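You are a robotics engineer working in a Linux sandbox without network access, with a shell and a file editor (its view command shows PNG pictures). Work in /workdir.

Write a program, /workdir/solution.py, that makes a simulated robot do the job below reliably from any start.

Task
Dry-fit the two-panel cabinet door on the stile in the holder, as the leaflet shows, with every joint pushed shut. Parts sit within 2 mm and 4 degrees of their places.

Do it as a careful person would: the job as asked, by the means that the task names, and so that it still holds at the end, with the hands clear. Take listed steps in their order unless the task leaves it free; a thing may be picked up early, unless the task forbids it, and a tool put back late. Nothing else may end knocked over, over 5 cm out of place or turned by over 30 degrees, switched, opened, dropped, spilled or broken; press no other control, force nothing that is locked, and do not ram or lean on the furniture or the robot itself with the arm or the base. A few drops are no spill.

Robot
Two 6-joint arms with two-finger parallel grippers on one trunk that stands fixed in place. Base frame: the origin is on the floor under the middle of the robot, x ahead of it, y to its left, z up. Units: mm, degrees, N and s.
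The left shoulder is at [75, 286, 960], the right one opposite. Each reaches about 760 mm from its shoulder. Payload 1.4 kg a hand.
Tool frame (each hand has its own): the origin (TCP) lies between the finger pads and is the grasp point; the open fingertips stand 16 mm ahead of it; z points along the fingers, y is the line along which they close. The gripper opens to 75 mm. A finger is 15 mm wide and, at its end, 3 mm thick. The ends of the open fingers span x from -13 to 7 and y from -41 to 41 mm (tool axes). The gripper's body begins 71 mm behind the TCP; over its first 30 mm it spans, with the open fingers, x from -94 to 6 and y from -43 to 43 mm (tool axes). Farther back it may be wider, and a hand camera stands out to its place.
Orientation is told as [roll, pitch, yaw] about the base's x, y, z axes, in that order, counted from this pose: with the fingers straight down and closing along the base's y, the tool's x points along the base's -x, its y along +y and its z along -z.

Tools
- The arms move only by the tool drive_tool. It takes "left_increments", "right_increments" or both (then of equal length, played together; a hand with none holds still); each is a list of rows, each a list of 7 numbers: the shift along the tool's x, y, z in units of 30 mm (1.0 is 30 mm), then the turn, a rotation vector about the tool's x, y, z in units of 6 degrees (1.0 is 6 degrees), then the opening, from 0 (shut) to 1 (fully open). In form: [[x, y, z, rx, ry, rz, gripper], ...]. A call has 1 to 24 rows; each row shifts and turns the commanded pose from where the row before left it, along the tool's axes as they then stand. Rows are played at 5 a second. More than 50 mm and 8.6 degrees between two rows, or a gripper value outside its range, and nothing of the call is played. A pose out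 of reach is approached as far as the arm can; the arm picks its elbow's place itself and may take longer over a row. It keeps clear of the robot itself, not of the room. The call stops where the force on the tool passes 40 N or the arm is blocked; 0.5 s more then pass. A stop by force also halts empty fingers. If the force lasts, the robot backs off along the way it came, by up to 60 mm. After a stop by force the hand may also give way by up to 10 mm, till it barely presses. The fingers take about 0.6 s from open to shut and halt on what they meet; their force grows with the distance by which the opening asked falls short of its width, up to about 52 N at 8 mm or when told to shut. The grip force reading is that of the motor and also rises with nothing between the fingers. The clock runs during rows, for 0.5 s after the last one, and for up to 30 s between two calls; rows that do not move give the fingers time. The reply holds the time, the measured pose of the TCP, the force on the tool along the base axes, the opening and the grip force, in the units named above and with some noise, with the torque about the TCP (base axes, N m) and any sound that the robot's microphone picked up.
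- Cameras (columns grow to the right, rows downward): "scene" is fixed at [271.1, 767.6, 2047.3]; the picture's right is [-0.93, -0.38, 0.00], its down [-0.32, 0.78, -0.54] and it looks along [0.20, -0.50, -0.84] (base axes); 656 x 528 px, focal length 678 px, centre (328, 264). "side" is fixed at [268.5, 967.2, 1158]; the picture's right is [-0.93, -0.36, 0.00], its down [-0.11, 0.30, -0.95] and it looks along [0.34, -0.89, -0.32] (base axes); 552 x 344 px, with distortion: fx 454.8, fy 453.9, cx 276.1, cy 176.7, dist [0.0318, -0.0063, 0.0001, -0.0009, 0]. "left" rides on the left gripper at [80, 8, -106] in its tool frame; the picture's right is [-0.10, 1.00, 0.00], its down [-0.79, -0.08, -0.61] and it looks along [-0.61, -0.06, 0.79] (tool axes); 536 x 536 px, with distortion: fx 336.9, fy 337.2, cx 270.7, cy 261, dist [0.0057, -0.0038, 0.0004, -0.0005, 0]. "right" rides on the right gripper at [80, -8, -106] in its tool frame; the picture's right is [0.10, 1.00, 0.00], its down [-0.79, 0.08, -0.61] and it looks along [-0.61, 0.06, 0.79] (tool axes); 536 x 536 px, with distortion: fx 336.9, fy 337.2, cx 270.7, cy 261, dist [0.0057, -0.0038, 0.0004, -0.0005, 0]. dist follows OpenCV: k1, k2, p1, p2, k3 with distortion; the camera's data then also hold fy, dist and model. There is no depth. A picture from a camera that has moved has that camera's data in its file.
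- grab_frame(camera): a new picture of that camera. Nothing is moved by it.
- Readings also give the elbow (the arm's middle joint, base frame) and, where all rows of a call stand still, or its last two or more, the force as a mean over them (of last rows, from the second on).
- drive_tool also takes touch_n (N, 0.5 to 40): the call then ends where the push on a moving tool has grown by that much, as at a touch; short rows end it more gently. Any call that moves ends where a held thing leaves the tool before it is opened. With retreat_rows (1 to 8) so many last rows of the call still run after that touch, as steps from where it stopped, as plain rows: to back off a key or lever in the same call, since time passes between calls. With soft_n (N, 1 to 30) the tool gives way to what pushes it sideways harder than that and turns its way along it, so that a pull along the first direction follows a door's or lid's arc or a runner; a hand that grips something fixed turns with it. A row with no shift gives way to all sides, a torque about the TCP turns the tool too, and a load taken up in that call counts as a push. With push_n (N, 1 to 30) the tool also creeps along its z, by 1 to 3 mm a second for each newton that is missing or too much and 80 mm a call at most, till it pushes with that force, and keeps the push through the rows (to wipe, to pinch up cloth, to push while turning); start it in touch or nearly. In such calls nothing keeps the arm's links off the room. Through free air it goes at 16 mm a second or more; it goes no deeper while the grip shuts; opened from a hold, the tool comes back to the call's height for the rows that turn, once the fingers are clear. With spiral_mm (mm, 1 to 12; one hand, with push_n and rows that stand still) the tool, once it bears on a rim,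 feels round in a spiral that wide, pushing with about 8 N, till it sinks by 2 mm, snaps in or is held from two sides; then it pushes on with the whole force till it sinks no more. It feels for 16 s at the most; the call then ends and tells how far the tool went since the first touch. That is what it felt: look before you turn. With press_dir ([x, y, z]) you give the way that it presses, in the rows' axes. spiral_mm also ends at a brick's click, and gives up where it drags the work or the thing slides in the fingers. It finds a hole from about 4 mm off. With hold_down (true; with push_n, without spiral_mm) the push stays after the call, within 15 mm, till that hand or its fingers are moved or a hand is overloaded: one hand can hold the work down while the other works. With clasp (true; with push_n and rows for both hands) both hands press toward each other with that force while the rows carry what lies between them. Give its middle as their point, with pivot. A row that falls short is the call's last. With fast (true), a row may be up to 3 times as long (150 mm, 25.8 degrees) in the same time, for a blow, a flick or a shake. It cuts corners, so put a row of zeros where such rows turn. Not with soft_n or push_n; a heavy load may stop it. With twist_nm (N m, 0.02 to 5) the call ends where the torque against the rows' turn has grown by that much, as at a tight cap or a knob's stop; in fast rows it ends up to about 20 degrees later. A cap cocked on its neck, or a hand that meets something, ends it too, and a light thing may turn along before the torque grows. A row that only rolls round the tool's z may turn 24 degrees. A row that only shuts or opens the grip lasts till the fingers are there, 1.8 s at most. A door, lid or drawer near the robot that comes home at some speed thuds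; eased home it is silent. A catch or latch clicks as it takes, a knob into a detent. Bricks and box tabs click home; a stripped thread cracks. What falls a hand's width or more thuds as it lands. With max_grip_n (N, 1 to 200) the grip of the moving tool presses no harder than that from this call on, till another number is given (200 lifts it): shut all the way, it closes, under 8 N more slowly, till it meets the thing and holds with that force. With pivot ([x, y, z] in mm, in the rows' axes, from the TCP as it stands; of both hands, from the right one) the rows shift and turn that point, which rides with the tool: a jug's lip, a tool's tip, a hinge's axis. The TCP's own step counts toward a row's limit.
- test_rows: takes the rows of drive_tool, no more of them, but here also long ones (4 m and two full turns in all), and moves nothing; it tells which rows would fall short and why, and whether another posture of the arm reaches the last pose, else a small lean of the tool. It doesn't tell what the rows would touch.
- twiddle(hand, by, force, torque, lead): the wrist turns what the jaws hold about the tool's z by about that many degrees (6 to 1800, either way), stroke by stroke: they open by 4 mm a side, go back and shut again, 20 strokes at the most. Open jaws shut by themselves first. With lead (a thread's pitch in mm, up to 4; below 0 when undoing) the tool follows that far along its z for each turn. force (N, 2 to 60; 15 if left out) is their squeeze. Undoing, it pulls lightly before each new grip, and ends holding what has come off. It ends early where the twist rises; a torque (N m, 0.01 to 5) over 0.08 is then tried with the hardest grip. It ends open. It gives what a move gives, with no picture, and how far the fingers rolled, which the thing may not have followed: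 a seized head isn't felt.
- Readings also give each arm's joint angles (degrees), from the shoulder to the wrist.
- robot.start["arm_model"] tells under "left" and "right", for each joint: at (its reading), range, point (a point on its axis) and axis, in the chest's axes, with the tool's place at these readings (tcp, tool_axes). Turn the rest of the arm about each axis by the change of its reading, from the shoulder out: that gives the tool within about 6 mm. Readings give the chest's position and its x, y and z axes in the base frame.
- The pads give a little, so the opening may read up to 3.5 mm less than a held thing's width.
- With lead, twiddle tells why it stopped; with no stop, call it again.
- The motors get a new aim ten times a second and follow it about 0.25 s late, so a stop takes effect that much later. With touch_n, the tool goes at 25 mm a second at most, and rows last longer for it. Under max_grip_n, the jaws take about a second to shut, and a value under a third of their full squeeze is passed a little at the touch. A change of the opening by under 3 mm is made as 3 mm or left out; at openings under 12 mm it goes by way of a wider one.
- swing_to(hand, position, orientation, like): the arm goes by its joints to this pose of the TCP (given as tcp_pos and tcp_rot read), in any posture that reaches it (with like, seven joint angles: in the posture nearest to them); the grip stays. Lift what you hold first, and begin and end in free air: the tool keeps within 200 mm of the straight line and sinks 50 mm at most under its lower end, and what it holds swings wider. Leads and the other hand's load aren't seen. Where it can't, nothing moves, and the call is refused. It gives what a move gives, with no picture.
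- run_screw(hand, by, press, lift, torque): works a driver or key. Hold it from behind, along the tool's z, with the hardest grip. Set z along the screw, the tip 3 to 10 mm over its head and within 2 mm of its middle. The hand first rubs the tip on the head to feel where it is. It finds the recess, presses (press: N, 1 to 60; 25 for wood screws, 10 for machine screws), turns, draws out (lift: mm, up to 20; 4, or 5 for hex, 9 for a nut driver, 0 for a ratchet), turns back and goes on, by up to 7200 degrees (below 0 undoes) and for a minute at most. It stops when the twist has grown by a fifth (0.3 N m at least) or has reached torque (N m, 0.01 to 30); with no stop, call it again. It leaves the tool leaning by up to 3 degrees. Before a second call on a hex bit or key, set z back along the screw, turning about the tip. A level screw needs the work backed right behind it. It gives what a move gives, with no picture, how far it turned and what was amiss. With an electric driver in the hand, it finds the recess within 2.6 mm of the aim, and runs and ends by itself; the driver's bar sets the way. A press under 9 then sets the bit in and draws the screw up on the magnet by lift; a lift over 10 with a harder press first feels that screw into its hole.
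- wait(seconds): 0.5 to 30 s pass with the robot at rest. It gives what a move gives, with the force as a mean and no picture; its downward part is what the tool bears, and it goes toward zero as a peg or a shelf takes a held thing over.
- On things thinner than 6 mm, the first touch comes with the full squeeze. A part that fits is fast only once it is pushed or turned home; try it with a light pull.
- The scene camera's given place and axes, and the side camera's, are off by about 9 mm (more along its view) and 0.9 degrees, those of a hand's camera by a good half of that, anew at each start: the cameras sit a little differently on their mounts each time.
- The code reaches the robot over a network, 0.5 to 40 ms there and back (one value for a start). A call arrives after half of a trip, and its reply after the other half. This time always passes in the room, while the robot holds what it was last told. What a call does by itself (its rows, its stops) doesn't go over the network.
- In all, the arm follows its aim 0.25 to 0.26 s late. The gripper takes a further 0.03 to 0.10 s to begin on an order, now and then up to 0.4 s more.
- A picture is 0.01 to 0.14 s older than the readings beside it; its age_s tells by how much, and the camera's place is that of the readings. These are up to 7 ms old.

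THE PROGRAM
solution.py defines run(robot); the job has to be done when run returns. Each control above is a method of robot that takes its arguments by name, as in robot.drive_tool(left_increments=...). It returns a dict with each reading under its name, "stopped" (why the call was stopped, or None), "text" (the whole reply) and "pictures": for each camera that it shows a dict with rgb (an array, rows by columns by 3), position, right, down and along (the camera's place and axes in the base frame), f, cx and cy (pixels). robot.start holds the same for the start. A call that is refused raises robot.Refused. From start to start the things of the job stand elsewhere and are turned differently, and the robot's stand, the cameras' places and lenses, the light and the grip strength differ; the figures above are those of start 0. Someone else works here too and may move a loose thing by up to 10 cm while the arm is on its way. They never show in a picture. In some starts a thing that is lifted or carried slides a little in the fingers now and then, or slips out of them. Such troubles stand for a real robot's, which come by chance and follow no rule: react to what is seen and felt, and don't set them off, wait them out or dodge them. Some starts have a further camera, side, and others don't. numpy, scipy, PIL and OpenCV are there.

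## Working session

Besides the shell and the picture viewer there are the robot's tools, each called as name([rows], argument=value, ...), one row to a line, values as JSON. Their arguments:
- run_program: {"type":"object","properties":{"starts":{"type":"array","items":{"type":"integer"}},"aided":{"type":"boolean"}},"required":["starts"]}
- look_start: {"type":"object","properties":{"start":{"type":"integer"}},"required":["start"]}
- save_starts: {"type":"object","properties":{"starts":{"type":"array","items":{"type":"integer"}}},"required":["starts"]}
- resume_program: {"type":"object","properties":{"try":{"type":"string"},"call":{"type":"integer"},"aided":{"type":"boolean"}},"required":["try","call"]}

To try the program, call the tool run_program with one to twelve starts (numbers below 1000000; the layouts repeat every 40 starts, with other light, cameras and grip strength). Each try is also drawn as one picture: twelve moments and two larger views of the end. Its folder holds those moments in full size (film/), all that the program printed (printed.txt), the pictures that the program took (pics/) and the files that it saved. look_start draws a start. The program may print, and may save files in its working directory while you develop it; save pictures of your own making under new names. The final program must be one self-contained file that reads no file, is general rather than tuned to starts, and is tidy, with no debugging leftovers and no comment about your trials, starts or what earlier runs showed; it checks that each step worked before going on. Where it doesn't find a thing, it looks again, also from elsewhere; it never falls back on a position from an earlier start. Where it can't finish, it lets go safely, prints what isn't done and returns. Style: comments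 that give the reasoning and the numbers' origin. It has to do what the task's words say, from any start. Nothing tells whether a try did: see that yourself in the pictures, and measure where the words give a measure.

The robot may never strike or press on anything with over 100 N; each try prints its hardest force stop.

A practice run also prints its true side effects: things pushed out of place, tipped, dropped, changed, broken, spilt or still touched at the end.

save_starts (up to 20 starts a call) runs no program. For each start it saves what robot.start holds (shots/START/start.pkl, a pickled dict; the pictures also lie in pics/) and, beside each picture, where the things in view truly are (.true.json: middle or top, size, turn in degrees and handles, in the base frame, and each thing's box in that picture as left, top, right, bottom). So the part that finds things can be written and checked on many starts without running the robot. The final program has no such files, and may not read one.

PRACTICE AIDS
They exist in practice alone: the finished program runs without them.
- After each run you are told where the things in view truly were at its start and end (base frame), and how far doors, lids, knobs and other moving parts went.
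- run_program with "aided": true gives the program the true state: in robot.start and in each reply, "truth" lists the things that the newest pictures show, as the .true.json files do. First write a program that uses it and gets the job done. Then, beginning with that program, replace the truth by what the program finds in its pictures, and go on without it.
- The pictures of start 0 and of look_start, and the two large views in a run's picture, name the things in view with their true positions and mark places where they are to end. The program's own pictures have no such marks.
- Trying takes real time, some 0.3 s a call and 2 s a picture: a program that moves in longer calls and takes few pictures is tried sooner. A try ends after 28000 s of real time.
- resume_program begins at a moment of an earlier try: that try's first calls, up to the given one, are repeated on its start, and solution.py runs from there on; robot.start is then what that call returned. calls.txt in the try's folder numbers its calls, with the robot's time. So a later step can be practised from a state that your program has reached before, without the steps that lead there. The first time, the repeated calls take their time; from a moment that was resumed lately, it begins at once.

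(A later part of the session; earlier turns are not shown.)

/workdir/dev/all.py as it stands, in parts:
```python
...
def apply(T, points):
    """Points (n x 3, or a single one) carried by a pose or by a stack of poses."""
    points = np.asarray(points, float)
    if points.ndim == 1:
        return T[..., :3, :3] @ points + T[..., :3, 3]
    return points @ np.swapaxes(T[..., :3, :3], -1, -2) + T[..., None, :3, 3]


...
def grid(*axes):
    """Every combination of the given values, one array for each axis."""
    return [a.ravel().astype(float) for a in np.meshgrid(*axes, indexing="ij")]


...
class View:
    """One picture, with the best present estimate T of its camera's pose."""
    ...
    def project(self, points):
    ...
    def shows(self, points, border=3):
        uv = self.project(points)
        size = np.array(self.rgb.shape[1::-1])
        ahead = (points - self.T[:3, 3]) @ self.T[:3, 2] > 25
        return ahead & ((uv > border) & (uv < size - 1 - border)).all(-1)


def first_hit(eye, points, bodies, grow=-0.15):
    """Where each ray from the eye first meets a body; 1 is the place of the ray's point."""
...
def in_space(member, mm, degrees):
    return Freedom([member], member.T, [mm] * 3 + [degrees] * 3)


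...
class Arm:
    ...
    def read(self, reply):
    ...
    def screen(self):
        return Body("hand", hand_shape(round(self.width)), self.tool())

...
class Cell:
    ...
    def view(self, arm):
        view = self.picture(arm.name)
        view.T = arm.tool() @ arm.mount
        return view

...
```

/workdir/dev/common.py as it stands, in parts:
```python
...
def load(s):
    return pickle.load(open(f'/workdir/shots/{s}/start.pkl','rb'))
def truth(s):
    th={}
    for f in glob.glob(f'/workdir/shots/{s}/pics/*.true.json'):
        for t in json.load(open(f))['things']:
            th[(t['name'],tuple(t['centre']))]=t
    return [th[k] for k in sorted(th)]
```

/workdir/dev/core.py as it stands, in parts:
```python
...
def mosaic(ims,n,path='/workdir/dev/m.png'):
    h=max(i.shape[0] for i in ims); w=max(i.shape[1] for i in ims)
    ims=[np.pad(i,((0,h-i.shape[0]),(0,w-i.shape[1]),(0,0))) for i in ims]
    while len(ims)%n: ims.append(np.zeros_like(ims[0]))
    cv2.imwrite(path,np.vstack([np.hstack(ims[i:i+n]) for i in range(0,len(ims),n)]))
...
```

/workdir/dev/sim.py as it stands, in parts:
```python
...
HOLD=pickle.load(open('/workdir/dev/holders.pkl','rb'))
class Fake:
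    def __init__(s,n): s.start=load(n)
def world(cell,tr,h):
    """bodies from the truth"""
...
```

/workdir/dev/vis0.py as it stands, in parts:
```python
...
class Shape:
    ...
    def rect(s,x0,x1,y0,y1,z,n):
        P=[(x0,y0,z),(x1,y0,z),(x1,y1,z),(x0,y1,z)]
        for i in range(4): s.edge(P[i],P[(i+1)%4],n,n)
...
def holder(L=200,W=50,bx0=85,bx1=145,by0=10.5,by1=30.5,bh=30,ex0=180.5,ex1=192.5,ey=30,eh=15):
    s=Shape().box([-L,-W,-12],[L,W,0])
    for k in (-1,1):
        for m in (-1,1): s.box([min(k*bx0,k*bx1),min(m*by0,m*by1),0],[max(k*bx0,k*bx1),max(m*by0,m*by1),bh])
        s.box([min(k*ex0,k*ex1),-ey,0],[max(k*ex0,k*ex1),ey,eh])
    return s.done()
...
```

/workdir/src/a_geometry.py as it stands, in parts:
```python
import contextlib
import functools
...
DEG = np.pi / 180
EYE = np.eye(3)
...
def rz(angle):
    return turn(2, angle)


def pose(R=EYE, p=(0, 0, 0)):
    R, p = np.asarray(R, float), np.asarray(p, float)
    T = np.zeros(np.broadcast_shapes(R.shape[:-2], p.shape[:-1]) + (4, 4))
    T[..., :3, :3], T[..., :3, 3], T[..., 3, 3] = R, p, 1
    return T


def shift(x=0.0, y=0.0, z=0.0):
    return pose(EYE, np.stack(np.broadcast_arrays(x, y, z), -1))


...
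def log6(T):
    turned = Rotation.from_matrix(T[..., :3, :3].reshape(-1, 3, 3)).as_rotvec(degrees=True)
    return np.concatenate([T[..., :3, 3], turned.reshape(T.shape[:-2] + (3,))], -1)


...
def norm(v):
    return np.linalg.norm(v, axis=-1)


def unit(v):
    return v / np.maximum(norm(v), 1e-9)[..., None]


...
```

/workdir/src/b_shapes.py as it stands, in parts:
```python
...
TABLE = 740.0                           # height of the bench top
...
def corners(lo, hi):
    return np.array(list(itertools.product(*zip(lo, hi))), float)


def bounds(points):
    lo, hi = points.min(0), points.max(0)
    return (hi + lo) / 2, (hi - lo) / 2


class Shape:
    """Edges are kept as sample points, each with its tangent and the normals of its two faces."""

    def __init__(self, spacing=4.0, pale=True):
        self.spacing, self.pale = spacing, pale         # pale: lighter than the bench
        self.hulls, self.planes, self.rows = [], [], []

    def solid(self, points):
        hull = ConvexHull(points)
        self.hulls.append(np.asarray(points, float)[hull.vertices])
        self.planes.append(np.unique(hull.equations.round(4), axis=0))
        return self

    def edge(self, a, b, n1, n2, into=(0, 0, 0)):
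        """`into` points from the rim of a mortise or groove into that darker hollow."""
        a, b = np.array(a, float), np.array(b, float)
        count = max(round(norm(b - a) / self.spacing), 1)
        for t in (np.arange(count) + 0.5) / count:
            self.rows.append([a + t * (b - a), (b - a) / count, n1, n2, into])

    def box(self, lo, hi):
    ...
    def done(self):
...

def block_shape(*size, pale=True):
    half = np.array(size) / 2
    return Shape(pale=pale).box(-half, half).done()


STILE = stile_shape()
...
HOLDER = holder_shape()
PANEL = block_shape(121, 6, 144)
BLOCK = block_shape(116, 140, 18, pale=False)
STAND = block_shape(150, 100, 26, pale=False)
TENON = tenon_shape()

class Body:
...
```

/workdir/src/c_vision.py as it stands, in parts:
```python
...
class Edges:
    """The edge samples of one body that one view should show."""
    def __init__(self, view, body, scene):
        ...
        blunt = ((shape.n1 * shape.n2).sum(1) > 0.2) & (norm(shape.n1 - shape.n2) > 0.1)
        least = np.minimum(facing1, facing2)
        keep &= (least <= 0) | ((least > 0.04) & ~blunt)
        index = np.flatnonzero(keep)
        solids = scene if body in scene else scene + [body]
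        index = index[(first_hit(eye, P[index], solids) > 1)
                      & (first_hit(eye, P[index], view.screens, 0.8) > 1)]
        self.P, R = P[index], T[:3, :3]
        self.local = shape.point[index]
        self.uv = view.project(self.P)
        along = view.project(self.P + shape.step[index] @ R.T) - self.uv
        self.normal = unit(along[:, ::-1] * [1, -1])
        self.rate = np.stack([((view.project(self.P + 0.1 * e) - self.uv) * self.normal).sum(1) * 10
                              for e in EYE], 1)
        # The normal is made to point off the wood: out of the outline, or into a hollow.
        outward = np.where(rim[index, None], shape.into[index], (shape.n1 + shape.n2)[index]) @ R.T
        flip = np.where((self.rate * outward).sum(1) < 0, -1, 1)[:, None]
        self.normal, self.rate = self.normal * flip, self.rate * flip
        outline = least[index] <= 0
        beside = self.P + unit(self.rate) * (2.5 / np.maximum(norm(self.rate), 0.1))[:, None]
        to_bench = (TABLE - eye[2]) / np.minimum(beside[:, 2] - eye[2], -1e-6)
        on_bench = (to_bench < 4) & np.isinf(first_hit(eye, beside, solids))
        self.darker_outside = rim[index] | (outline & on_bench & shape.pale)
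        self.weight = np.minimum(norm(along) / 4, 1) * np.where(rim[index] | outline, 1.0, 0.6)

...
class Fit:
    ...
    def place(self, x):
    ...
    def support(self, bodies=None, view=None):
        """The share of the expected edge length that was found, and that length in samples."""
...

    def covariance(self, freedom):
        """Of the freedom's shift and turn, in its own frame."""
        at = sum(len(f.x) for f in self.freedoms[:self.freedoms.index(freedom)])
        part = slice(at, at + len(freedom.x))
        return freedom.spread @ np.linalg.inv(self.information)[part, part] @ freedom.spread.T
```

View /workdir/dev/m.png

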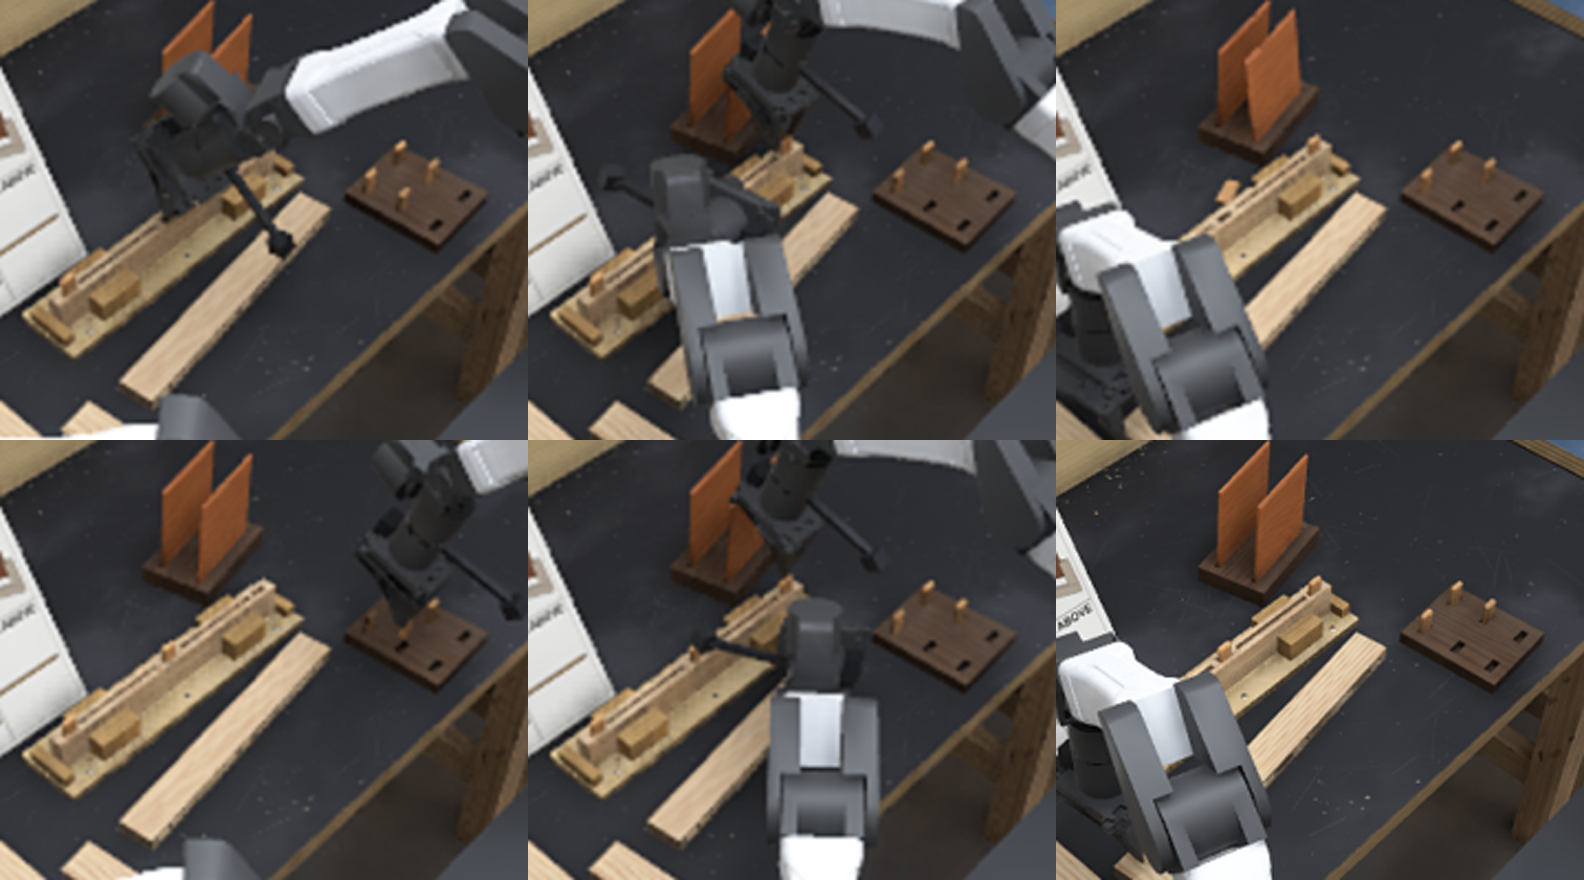

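```bash
cd /workdir && python - <<'E'
import cv2,numpy as np,pickle
ims=[]
for s in (1,6,10,14,21,25,32,38,39):
    st=pickle.load(open(f'shots/{s}/start.pkl','rb')); im=st['pictures']['scene']['rgb'][:,:,::-1].copy()
    im=cv2.resize(im,(590,475),interpolation=cv2.INTER_AREA); cv2.putText(im,str(s),(5,25),0,.9,(0,0,255),2); ims.append(im)
cv2.imwrite('dev/m.png',np.vstack([np.hstack(ims[i:i+3]) for i in range(0,9,3)]))
E
cat runs/020_start36/pics/41[0-9]_left.json | head -c 300
```

```text
{"position": [271.9, 116.3, 893.7], "right": [0.607, -0.4734, 0.6383], "down": [-0.7006, 0.0603, 0.711], "along": [-0.3751, -0.8789, -0.295], "f": 336.9, "cx": 270.7, "cy": 261.0, "fy": 337.2, "dist": [0.0057, -0.0038, 0.0004, -0.0005, 0], "model": "radial", "age_s": 0.025}
```

View /workdir/dev/m.png

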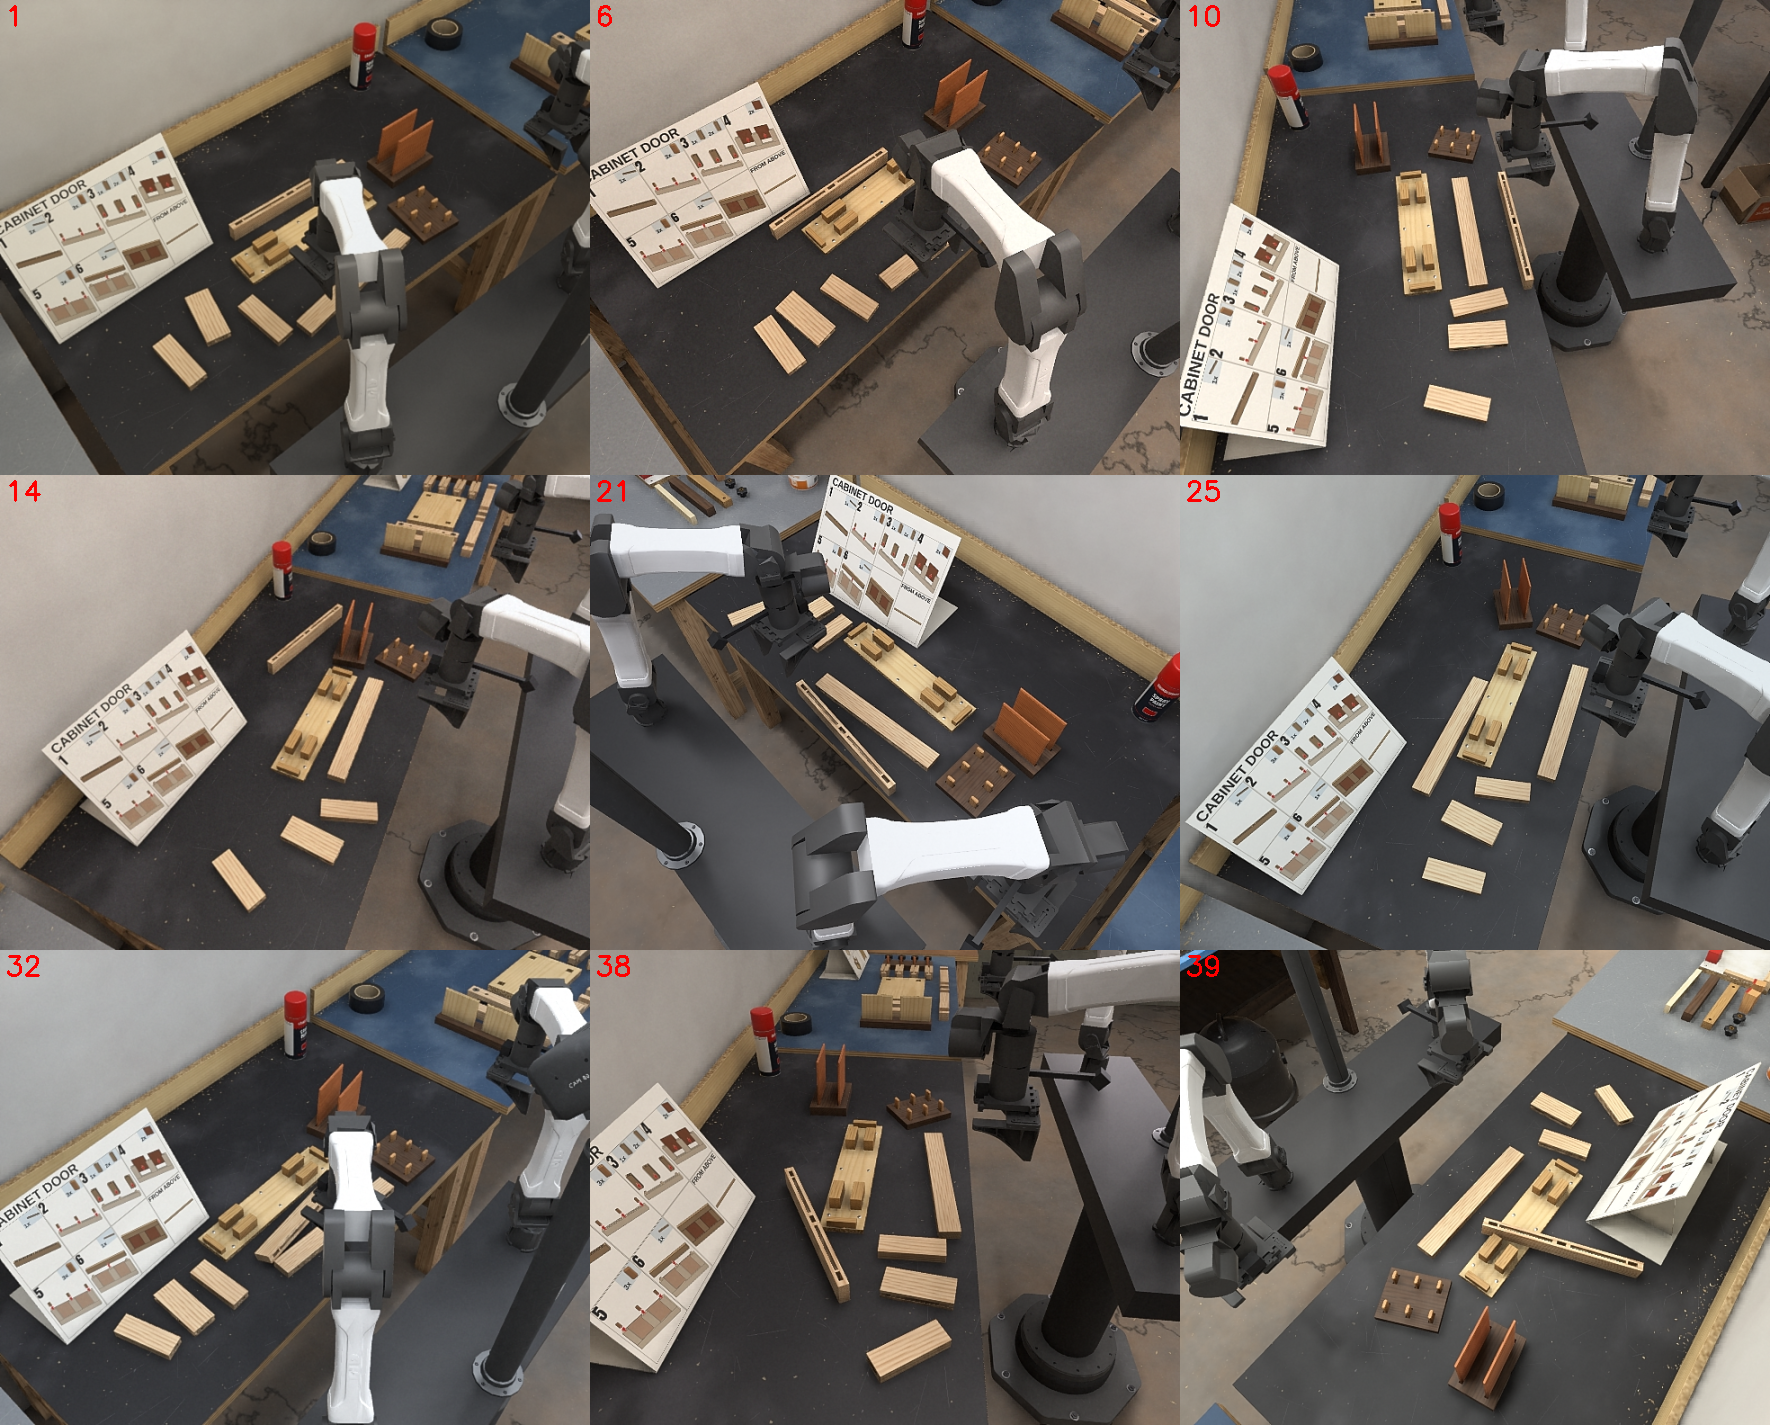

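```bash
cd /workdir/dev && cat > t10.py <<'E'
from sim import *
rows={}; rect=[]
for n in range(40):
    cell=Cell(Fake(n)); h=HOLD[n][1]; h=np.round((h[:2]-[-3,-10])/50)*50+[-3,-10]; W=world(cell,truth(n),h)
    v=View(cell.robot.start['pictures']['scene']); v.screens=[a.screen() for a in cell.arms]
    f=Fit([v],[cell.holder]+W['rail']+W['panel'],cell.bodies,[in_space(v,12,1.2)],25)
    rgb=cv2.GaussianBlur(v.rgb.astype(np.float32),(0,0),.7)
    def col(P):
        P=P[v.shows(P)&(first_hit(v.T[:3,3],P,cell.bodies+v.screens)>.995)]; uv=v.project(P).round().astype(int); return rgb[uv[:,1],uv[:,0]]
    g=lambda a,b,c:np.column_stack(grid(np.linspace(-a,a,7),np.linspace(-b,b,7),np.linspace(-c,c,7)))
    bench=np.median(col(g(200,500,0)+[h[0],h[1],740]),0)
    S=dict(bench=col(g(200,400,0)+[h[0],h[1],740]),holder=col(apply(cell.holder.T,g(170,35,0)+[0,0,-22.5])),
      railtop=np.vstack([col(apply(r.T,g(15,0,55)+[0,10,0])) for r in W['rail']]),railside=np.vstack([col(apply(r.T,g(0,2,55)+[s*r.shape.half[0],6,0])) for r in W['rail'] for s in(1,-1)]))
    if 'block' in W: S['block']=col(apply(W['block'].T,g(50,60,0)+[0,0,9]))
    if W['panel']: S['panel']=np.vstack([col(apply(r.T,g(45,0,45)+[0,3*s,10])) for r in W['panel'] for s in(1,-1)])
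    if W['tenon']: S['tenon']=np.vstack([col(apply(r.T,[(0,4,10),(0,-4,10),(0,0,19.5)])) for r in W['tenon']])
    for k,c in S.items():
        if len(c):
            c=np.median(c,0); rows.setdefault(k,[]).append([c.mean(),c.mean()/bench.mean(),100*(c[0]-c[2])/c.sum(),100*(c[0]-c[1])/c.sum(),100*((c[0]-c[2])/c.sum()-(bench[0]-bench[2])/bench.sum())])
    if n in (1,10,21,39):
        xx,yy=np.meshgrid(np.arange(500,-400,-2.),np.arange(900,-900,-2.),indexing='ij'); P=np.stack([xx+h[0],yy+h[1],0*xx+740],-1)
        im=cv2.remap(v.rgb[:,:,::-1].copy(),v.project(P).astype(np.float32),None,cv2.INTER_LINEAR); im[::50]//=2; im[:,::50]//=2; rect.append(im)
for k,r in rows.items(): print(k,len(r),*np.percentile(r,[0,10,50,90,100],axis=0).T)
mosaic(rect,2)
E
OMP_NUM_THREADS=1 python t10.py
```

```text
bench 40 [43.3 45.9 56.  68.9 79.2] [0.9 1.  1.  1.  1.1] [-5.7 -3.8  0.1  2.4  4.6] [-1.8 -1.1  0.7  2.1  2.9] [-1.5 -0.8  0.   0.9  3. ]
holder 40 [ 47.3 154.4 173.8 187.8 211.7] [1.1 2.7 3.  3.5 3.6] [ 2.  10.6 14.3 16.9 18. ] [0.7 3.5 5.6 6.9 8.4] [ 1.2 13.5 14.5 15.3 16.3]
railtop 40 [158.  167.9 193.3 210.9 237.7] [2.5 3.2 3.4 3.7 3.9] [ 6.2  8.1 11.  13.9 15.3] [0.3 3.2 4.8 6.5 7.6] [ 5.6  9.5 11.7 12.9 13.9]
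railside 40 [ 64.9  79.2 110.  149.2 177.1] [1.2 1.5 2.1 2.7 2.9] [ 6.1  7.8 13.3 16.8 19.3] [1.6 3.3 5.9 7.4 9.7] [ 6.6  9.6 13.2 16.7 20.2]
block 40 [ 62.   66.7  78.9 101.  109.6] [1.2 1.3 1.4 1.6 1.7] [ 4.3 11.1 14.7 18.3 19.5] [ 3.8  6.5  8.9 10.6 12.4] [ 6.3 12.4 14.8 16.5 18. ]
panel 40 [ 51.9  64.3  80.2  95.6 116.5] [0.9 1.1 1.5 1.6 1.7] [23.8 28.2 35.2 39.9 41.9] [16.6 18.4 22.3 25.1 28.1] [26.7 27.7 35.6 38.9 40.1]
tenon 40 [ 72.8 100.6 125.  149.1 175.5] [1.2 1.7 2.3 2.7 3.1] [ 9.  16.2 19.  24.2 26.3] [ 6.1  7.6 10.1 12.3 14.3] [11.  16.5 20.1 23.  24.6]
```

View /workdir/dev/m.png

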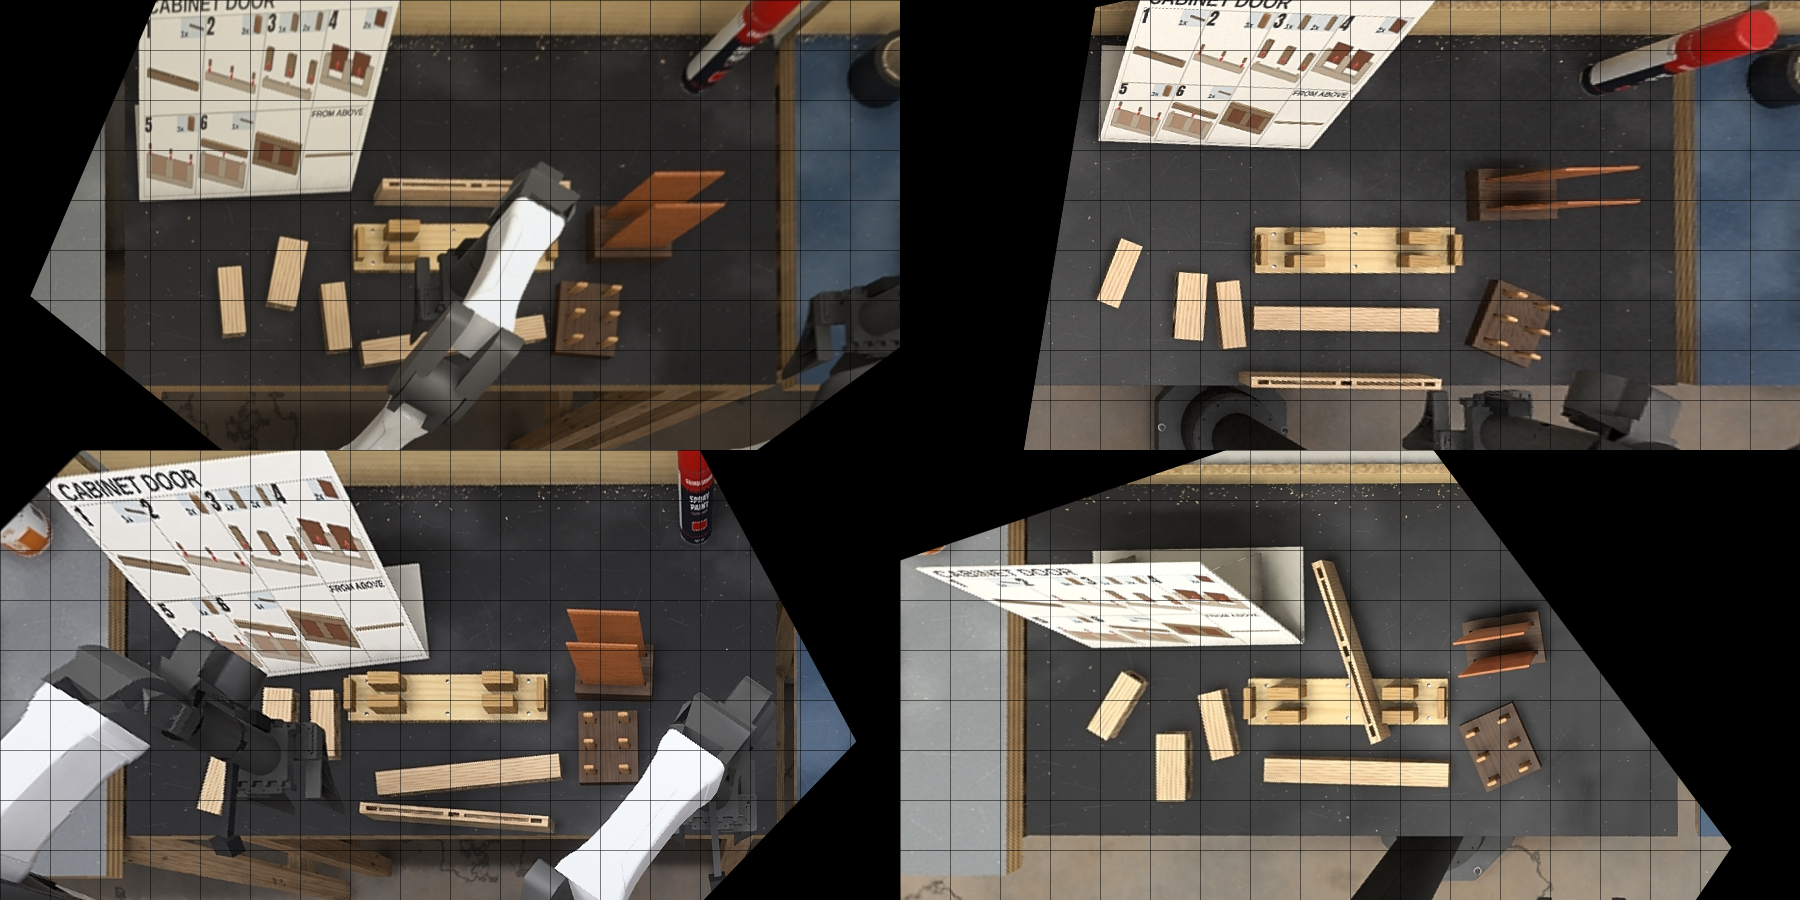

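```bash
cd /workdir && python - <<'E'
p='src/c_vision.py'; s=open(p).read()
s=s.replace("        outline = least[index] <= 0\n","        self.outline = outline = least[index] <= 0\n")
s=s.replace("        self.local = shape.point[index]\n","")
s=s.replace('''    def covariance(self''','''    def evidence(self, bodies):
        """Edge found less edge missed, for telling rival poses of the bodies apart."""
        share, length = self.support(bodies)
        return (share - 0.4) * length

    def covariance(self''')
open(p,'w').write(s)
p='src/b_shapes.py'; s=open(p).read()
s=s.replace('''    def __init__(self, spacing=4.0, pale=True):
        self.spacing, self.pale = spacing, pale         # pale: lighter than the bench
''','''    def __init__(self, spacing=4.0, colour="wood"):
        self.spacing, self.colour = spacing, colour
''')
s=s.replace('''def block_shape(*size, pale=True):
    half = np.array(size) / 2
    return Shape(pale=pale).box(-half, half).done()
''','''def leaflet_shape():
    """An A3 card that leans back by 27 degrees on a prop; the origin is on the bench."""
    shape = Shape(10.0, "white")
    rim = np.array([(-210, -96, 0), (210, -96, 0), (210, 39, 265), (-210, 39, 265)])
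    face = unit(np.cross(rim[1] - rim[0], rim[2] - rim[1]))
    for a, b in zip(rim, np.roll(rim, -1, 0)):
        shape.edge(a, b, face, -face)
    shape.solid(np.vstack([rim, rim - face])).done()
    shape.middle, shape.half = bounds(corners((-210, -96, 0), (210, 97, 265)))
    shape.boxes = [bounds(corners((-210, z / 2 - 96, 0), (210, 97 - z / 5, z + 22)))
                   for z in range(0, 250, 22)]
    return shape


def block_shape(size, colour=None):
    half = np.array(size) / 2
    return Shape(colour=colour).box(-half, half).done()
''')
s=s.replace('''PANEL = block_shape(121, 6, 144)
BLOCK = block_shape(116, 140, 18, pale=False)
STAND = block_shape(150, 100, 26, pale=False)
''','''PANEL = block_shape((121, 6, 144), "orange")
BLOCK = block_shape((116, 140, 18), "brown")
STAND = block_shape((150, 100, 26), "brown")
LEAFLET = leaflet_shape()
''')
open(p,'w').write(s)
p='src/c_vision.py'; s=open(p).read()
s=s.replace("(outline & on_bench & shape.pale)",'(outline & on_bench & (shape.colour != "brown"))')
open(p,'w').write(s)
E
cat > src/k_finding.py <<'E'


# ---------------------------------------------------------------------------
# Finding things anywhere on the bench
# ---------------------------------------------------------------------------

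BENCH = np.array([(-275, -640), (400, 640)])        # the bench top, measured from the holder
REACHED = np.array([(400, -250), (750, 250)])       # where a holder can be that both arms reach


def ramp(value, low, high):
    return np.clip((value - low) / (high - low), 0, 1)


def materials(view, centre):
    """How much each pixel looks like each material. The grey bench sets the white balance."""
    rgb = cv2.GaussianBlur(view.rgb.astype(np.float32), (0, 0), 1.0) + 1
    spots = np.column_stack(grid(range(-200, 300, 10), range(-560, 561, 10), [TABLE])) + (*centre, 0)
    u, v = view.project(spots[view.shows(spots)]).astype(int).T
    samples = rgb[v, u][np.argsort(rgb[v, u].sum(1))]
    rgb = rgb / np.median(samples[len(samples) // 10:len(samples) * 6 // 10], axis=0)
    light, (r, g, b) = rgb.mean(2), np.moveaxis(rgb / rgb.sum(2, keepdims=True), 2, 0)
    # Against the bench, r - b is 0.06 to 0.2 for wood and over 0.26 for the stained panels.
    orange, red = ramp(r - b, 0.21, 0.27), ramp(r - g, 0.32, 0.4)
    wood = ramp(r - b, 0.035, 0.075) * (1 - orange)
    return {"wood": wood * ramp(light, 0.9, 1.3), "pale": wood * ramp(light, 1.7, 2.3),
            "brown": wood * (1 - ramp(light, 1.9, 2.4)), "orange": orange * (1 - red), "red": red,
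            "white": (1 - ramp(r - b, 0.06, 0.1)) * ramp(light, 1.6, 2.4)}


def sample(view, image, points):
    """The image's values where the points are seen (... x n x 3), zero outside it."""
    uv = view.project(points.astype(np.float32)).astype(np.float32).reshape(-1, points.shape[-2], 2)
    values = [cv2.remap(image.astype(np.float32), uv[at:at + 30000], None, cv2.INTER_NEAREST)
              for at in range(0, len(uv), 30000)]
    return np.concatenate(values).reshape(points.shape[:-1])


def carried(group, motion):
    """Copies of a group of bodies, moved; the first carries the others."""
    copies = [copy.copy(body) for body in group]
    for body in copies:
        body.T, body.carrier = motion @ body.T, None if body is copies[0] else copies[0]
    return copies


def surface(body):
    """Points spread over a body's top, or over its face if it is a sheet."""
    points = np.column_stack(grid(*[np.linspace(-0.75, 0.75, 3 + int(h / 60)) * h
                                    for h in body.shape.half])) + body.shape.middle
    if body.shape is LEAFLET:
        points[:, 1] = points[:, 2] / 2 - 96
    points = apply(body.T, points)
    if body.shape not in (LEAFLET, PANEL):
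        points[:, 2] = apply(body.T, body.shape.hulls[0])[:, 2].max()
    return np.unique(points.round(), axis=0)


def filling(view, colours, group, places):
    """How well the bodies' own colours fill them, with the group shifted to each place."""
    return np.mean([sample(view, colours[body.shape.colour.replace("wood", "pale")],
                           surface(body) + places[:, None]).mean(1) for body in group], 0)


def guesses(view, colours, group, area, yaws, count):
    """The likeliest places for a group: its colours lie inside its outline, and not outside."""
    size = max(norm(body.shape.half[:2] if body.shape is LEAFLET else body.shape.half) for body in group)
    places = np.column_stack(grid(*(np.arange(*ends, 6) for ends in area.T), [0]))
    eye, sight = view.T[:3, 3], view.T[:3, 2]
    ahead = (eye + sight * (TABLE - eye[2]) / sight[2]) * (1, 1, 0)
    bare, found = copy.copy(view), []
    bare.screens = []
    for yaw in np.arange(*yaws, min(9 / size / DEG, 15)):
        turned = carried(group, pose(rz(yaw)))
        near = places[::1]
        filled = filling(view, colours, turned, near)
        near, score = near[filled > 0.35], 0.5 * filled[filled > 0.35]
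        if not len(near):
            continue
        probe = carried(turned, shift(*ahead))
        for body in probe:
            edges = Edges(bare, body, probe)
            index = np.flatnonzero(edges.outline)
            index = index[np.linspace(0, len(index) - 1, 36).astype(int)] if len(index) else [0]
            for sign in (1, -1):
                points = edges.P[index] - ahead - sign * 4.5 * unit(edges.rate[index])
                score += sign * sample(view, colours[body.shape.colour],
                                       points + near[:, None]).mean(1) / len(probe)
        found += [(score[i], *near[i, :2], yaw) for i in np.argsort(-score)[:60]]
    kept = []
    for _, x, y, yaw in sorted(found, reverse=True):
        if all(np.hypot(x - a, y - b) > 14 or abs(yaw - c) * DEG * size > 20 for a, b, c in kept):
            kept.append((x, y, yaw))
            yield carried(group, pose(rz(yaw), (x, y, 0)))
        if len(kept) == count:
            return
E
sed -i 's/^import contextlib$/import contextlib\nimport copy/' src/a_geometry.py
cat > dev/t11.py <<'E'
from sim import *
n=int(sys.argv[1]); st=load(n); v=View(st['pictures']['scene']); C=materials(v,(570,0))
ims=[v.rgb[:,:,::-1]]+[np.repeat((C[k]*255).astype(np.uint8)[...,None],3,2) for k in ('wood','pale','brown','orange','white')]
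mosaic([cv2.resize(i,None,fx=.7,fy=.7,interpolation=cv2.INTER_AREA) for i in ims],3)
t=time.time()
for g in guesses(v,C,[Body('s',STILE,pose(EYE,(0,0,766)))],BENCH+(547,0),(0,180),4): print(log6(g[0].T))
print(time.time()-t,[(t['centre'],t['yaw']) for t in truth(n) if 'stile' in t['name']])
E
cd dev && OMP_NUM_THREADS=1 python t11.py 39
```

```text
[434.  -10.  766.    0.    0.   85.2]
[440.   8. 766.   0.   0.  88.]
[536.  -10.  766.    0.    0.   90.8]
[440. -28. 766.   0.   0.  88.]
2.4544718265533447 [([411.0, -31.0, 750.0], -92.0), ([651.0, -27.0, 771.0], -160.0)]
```

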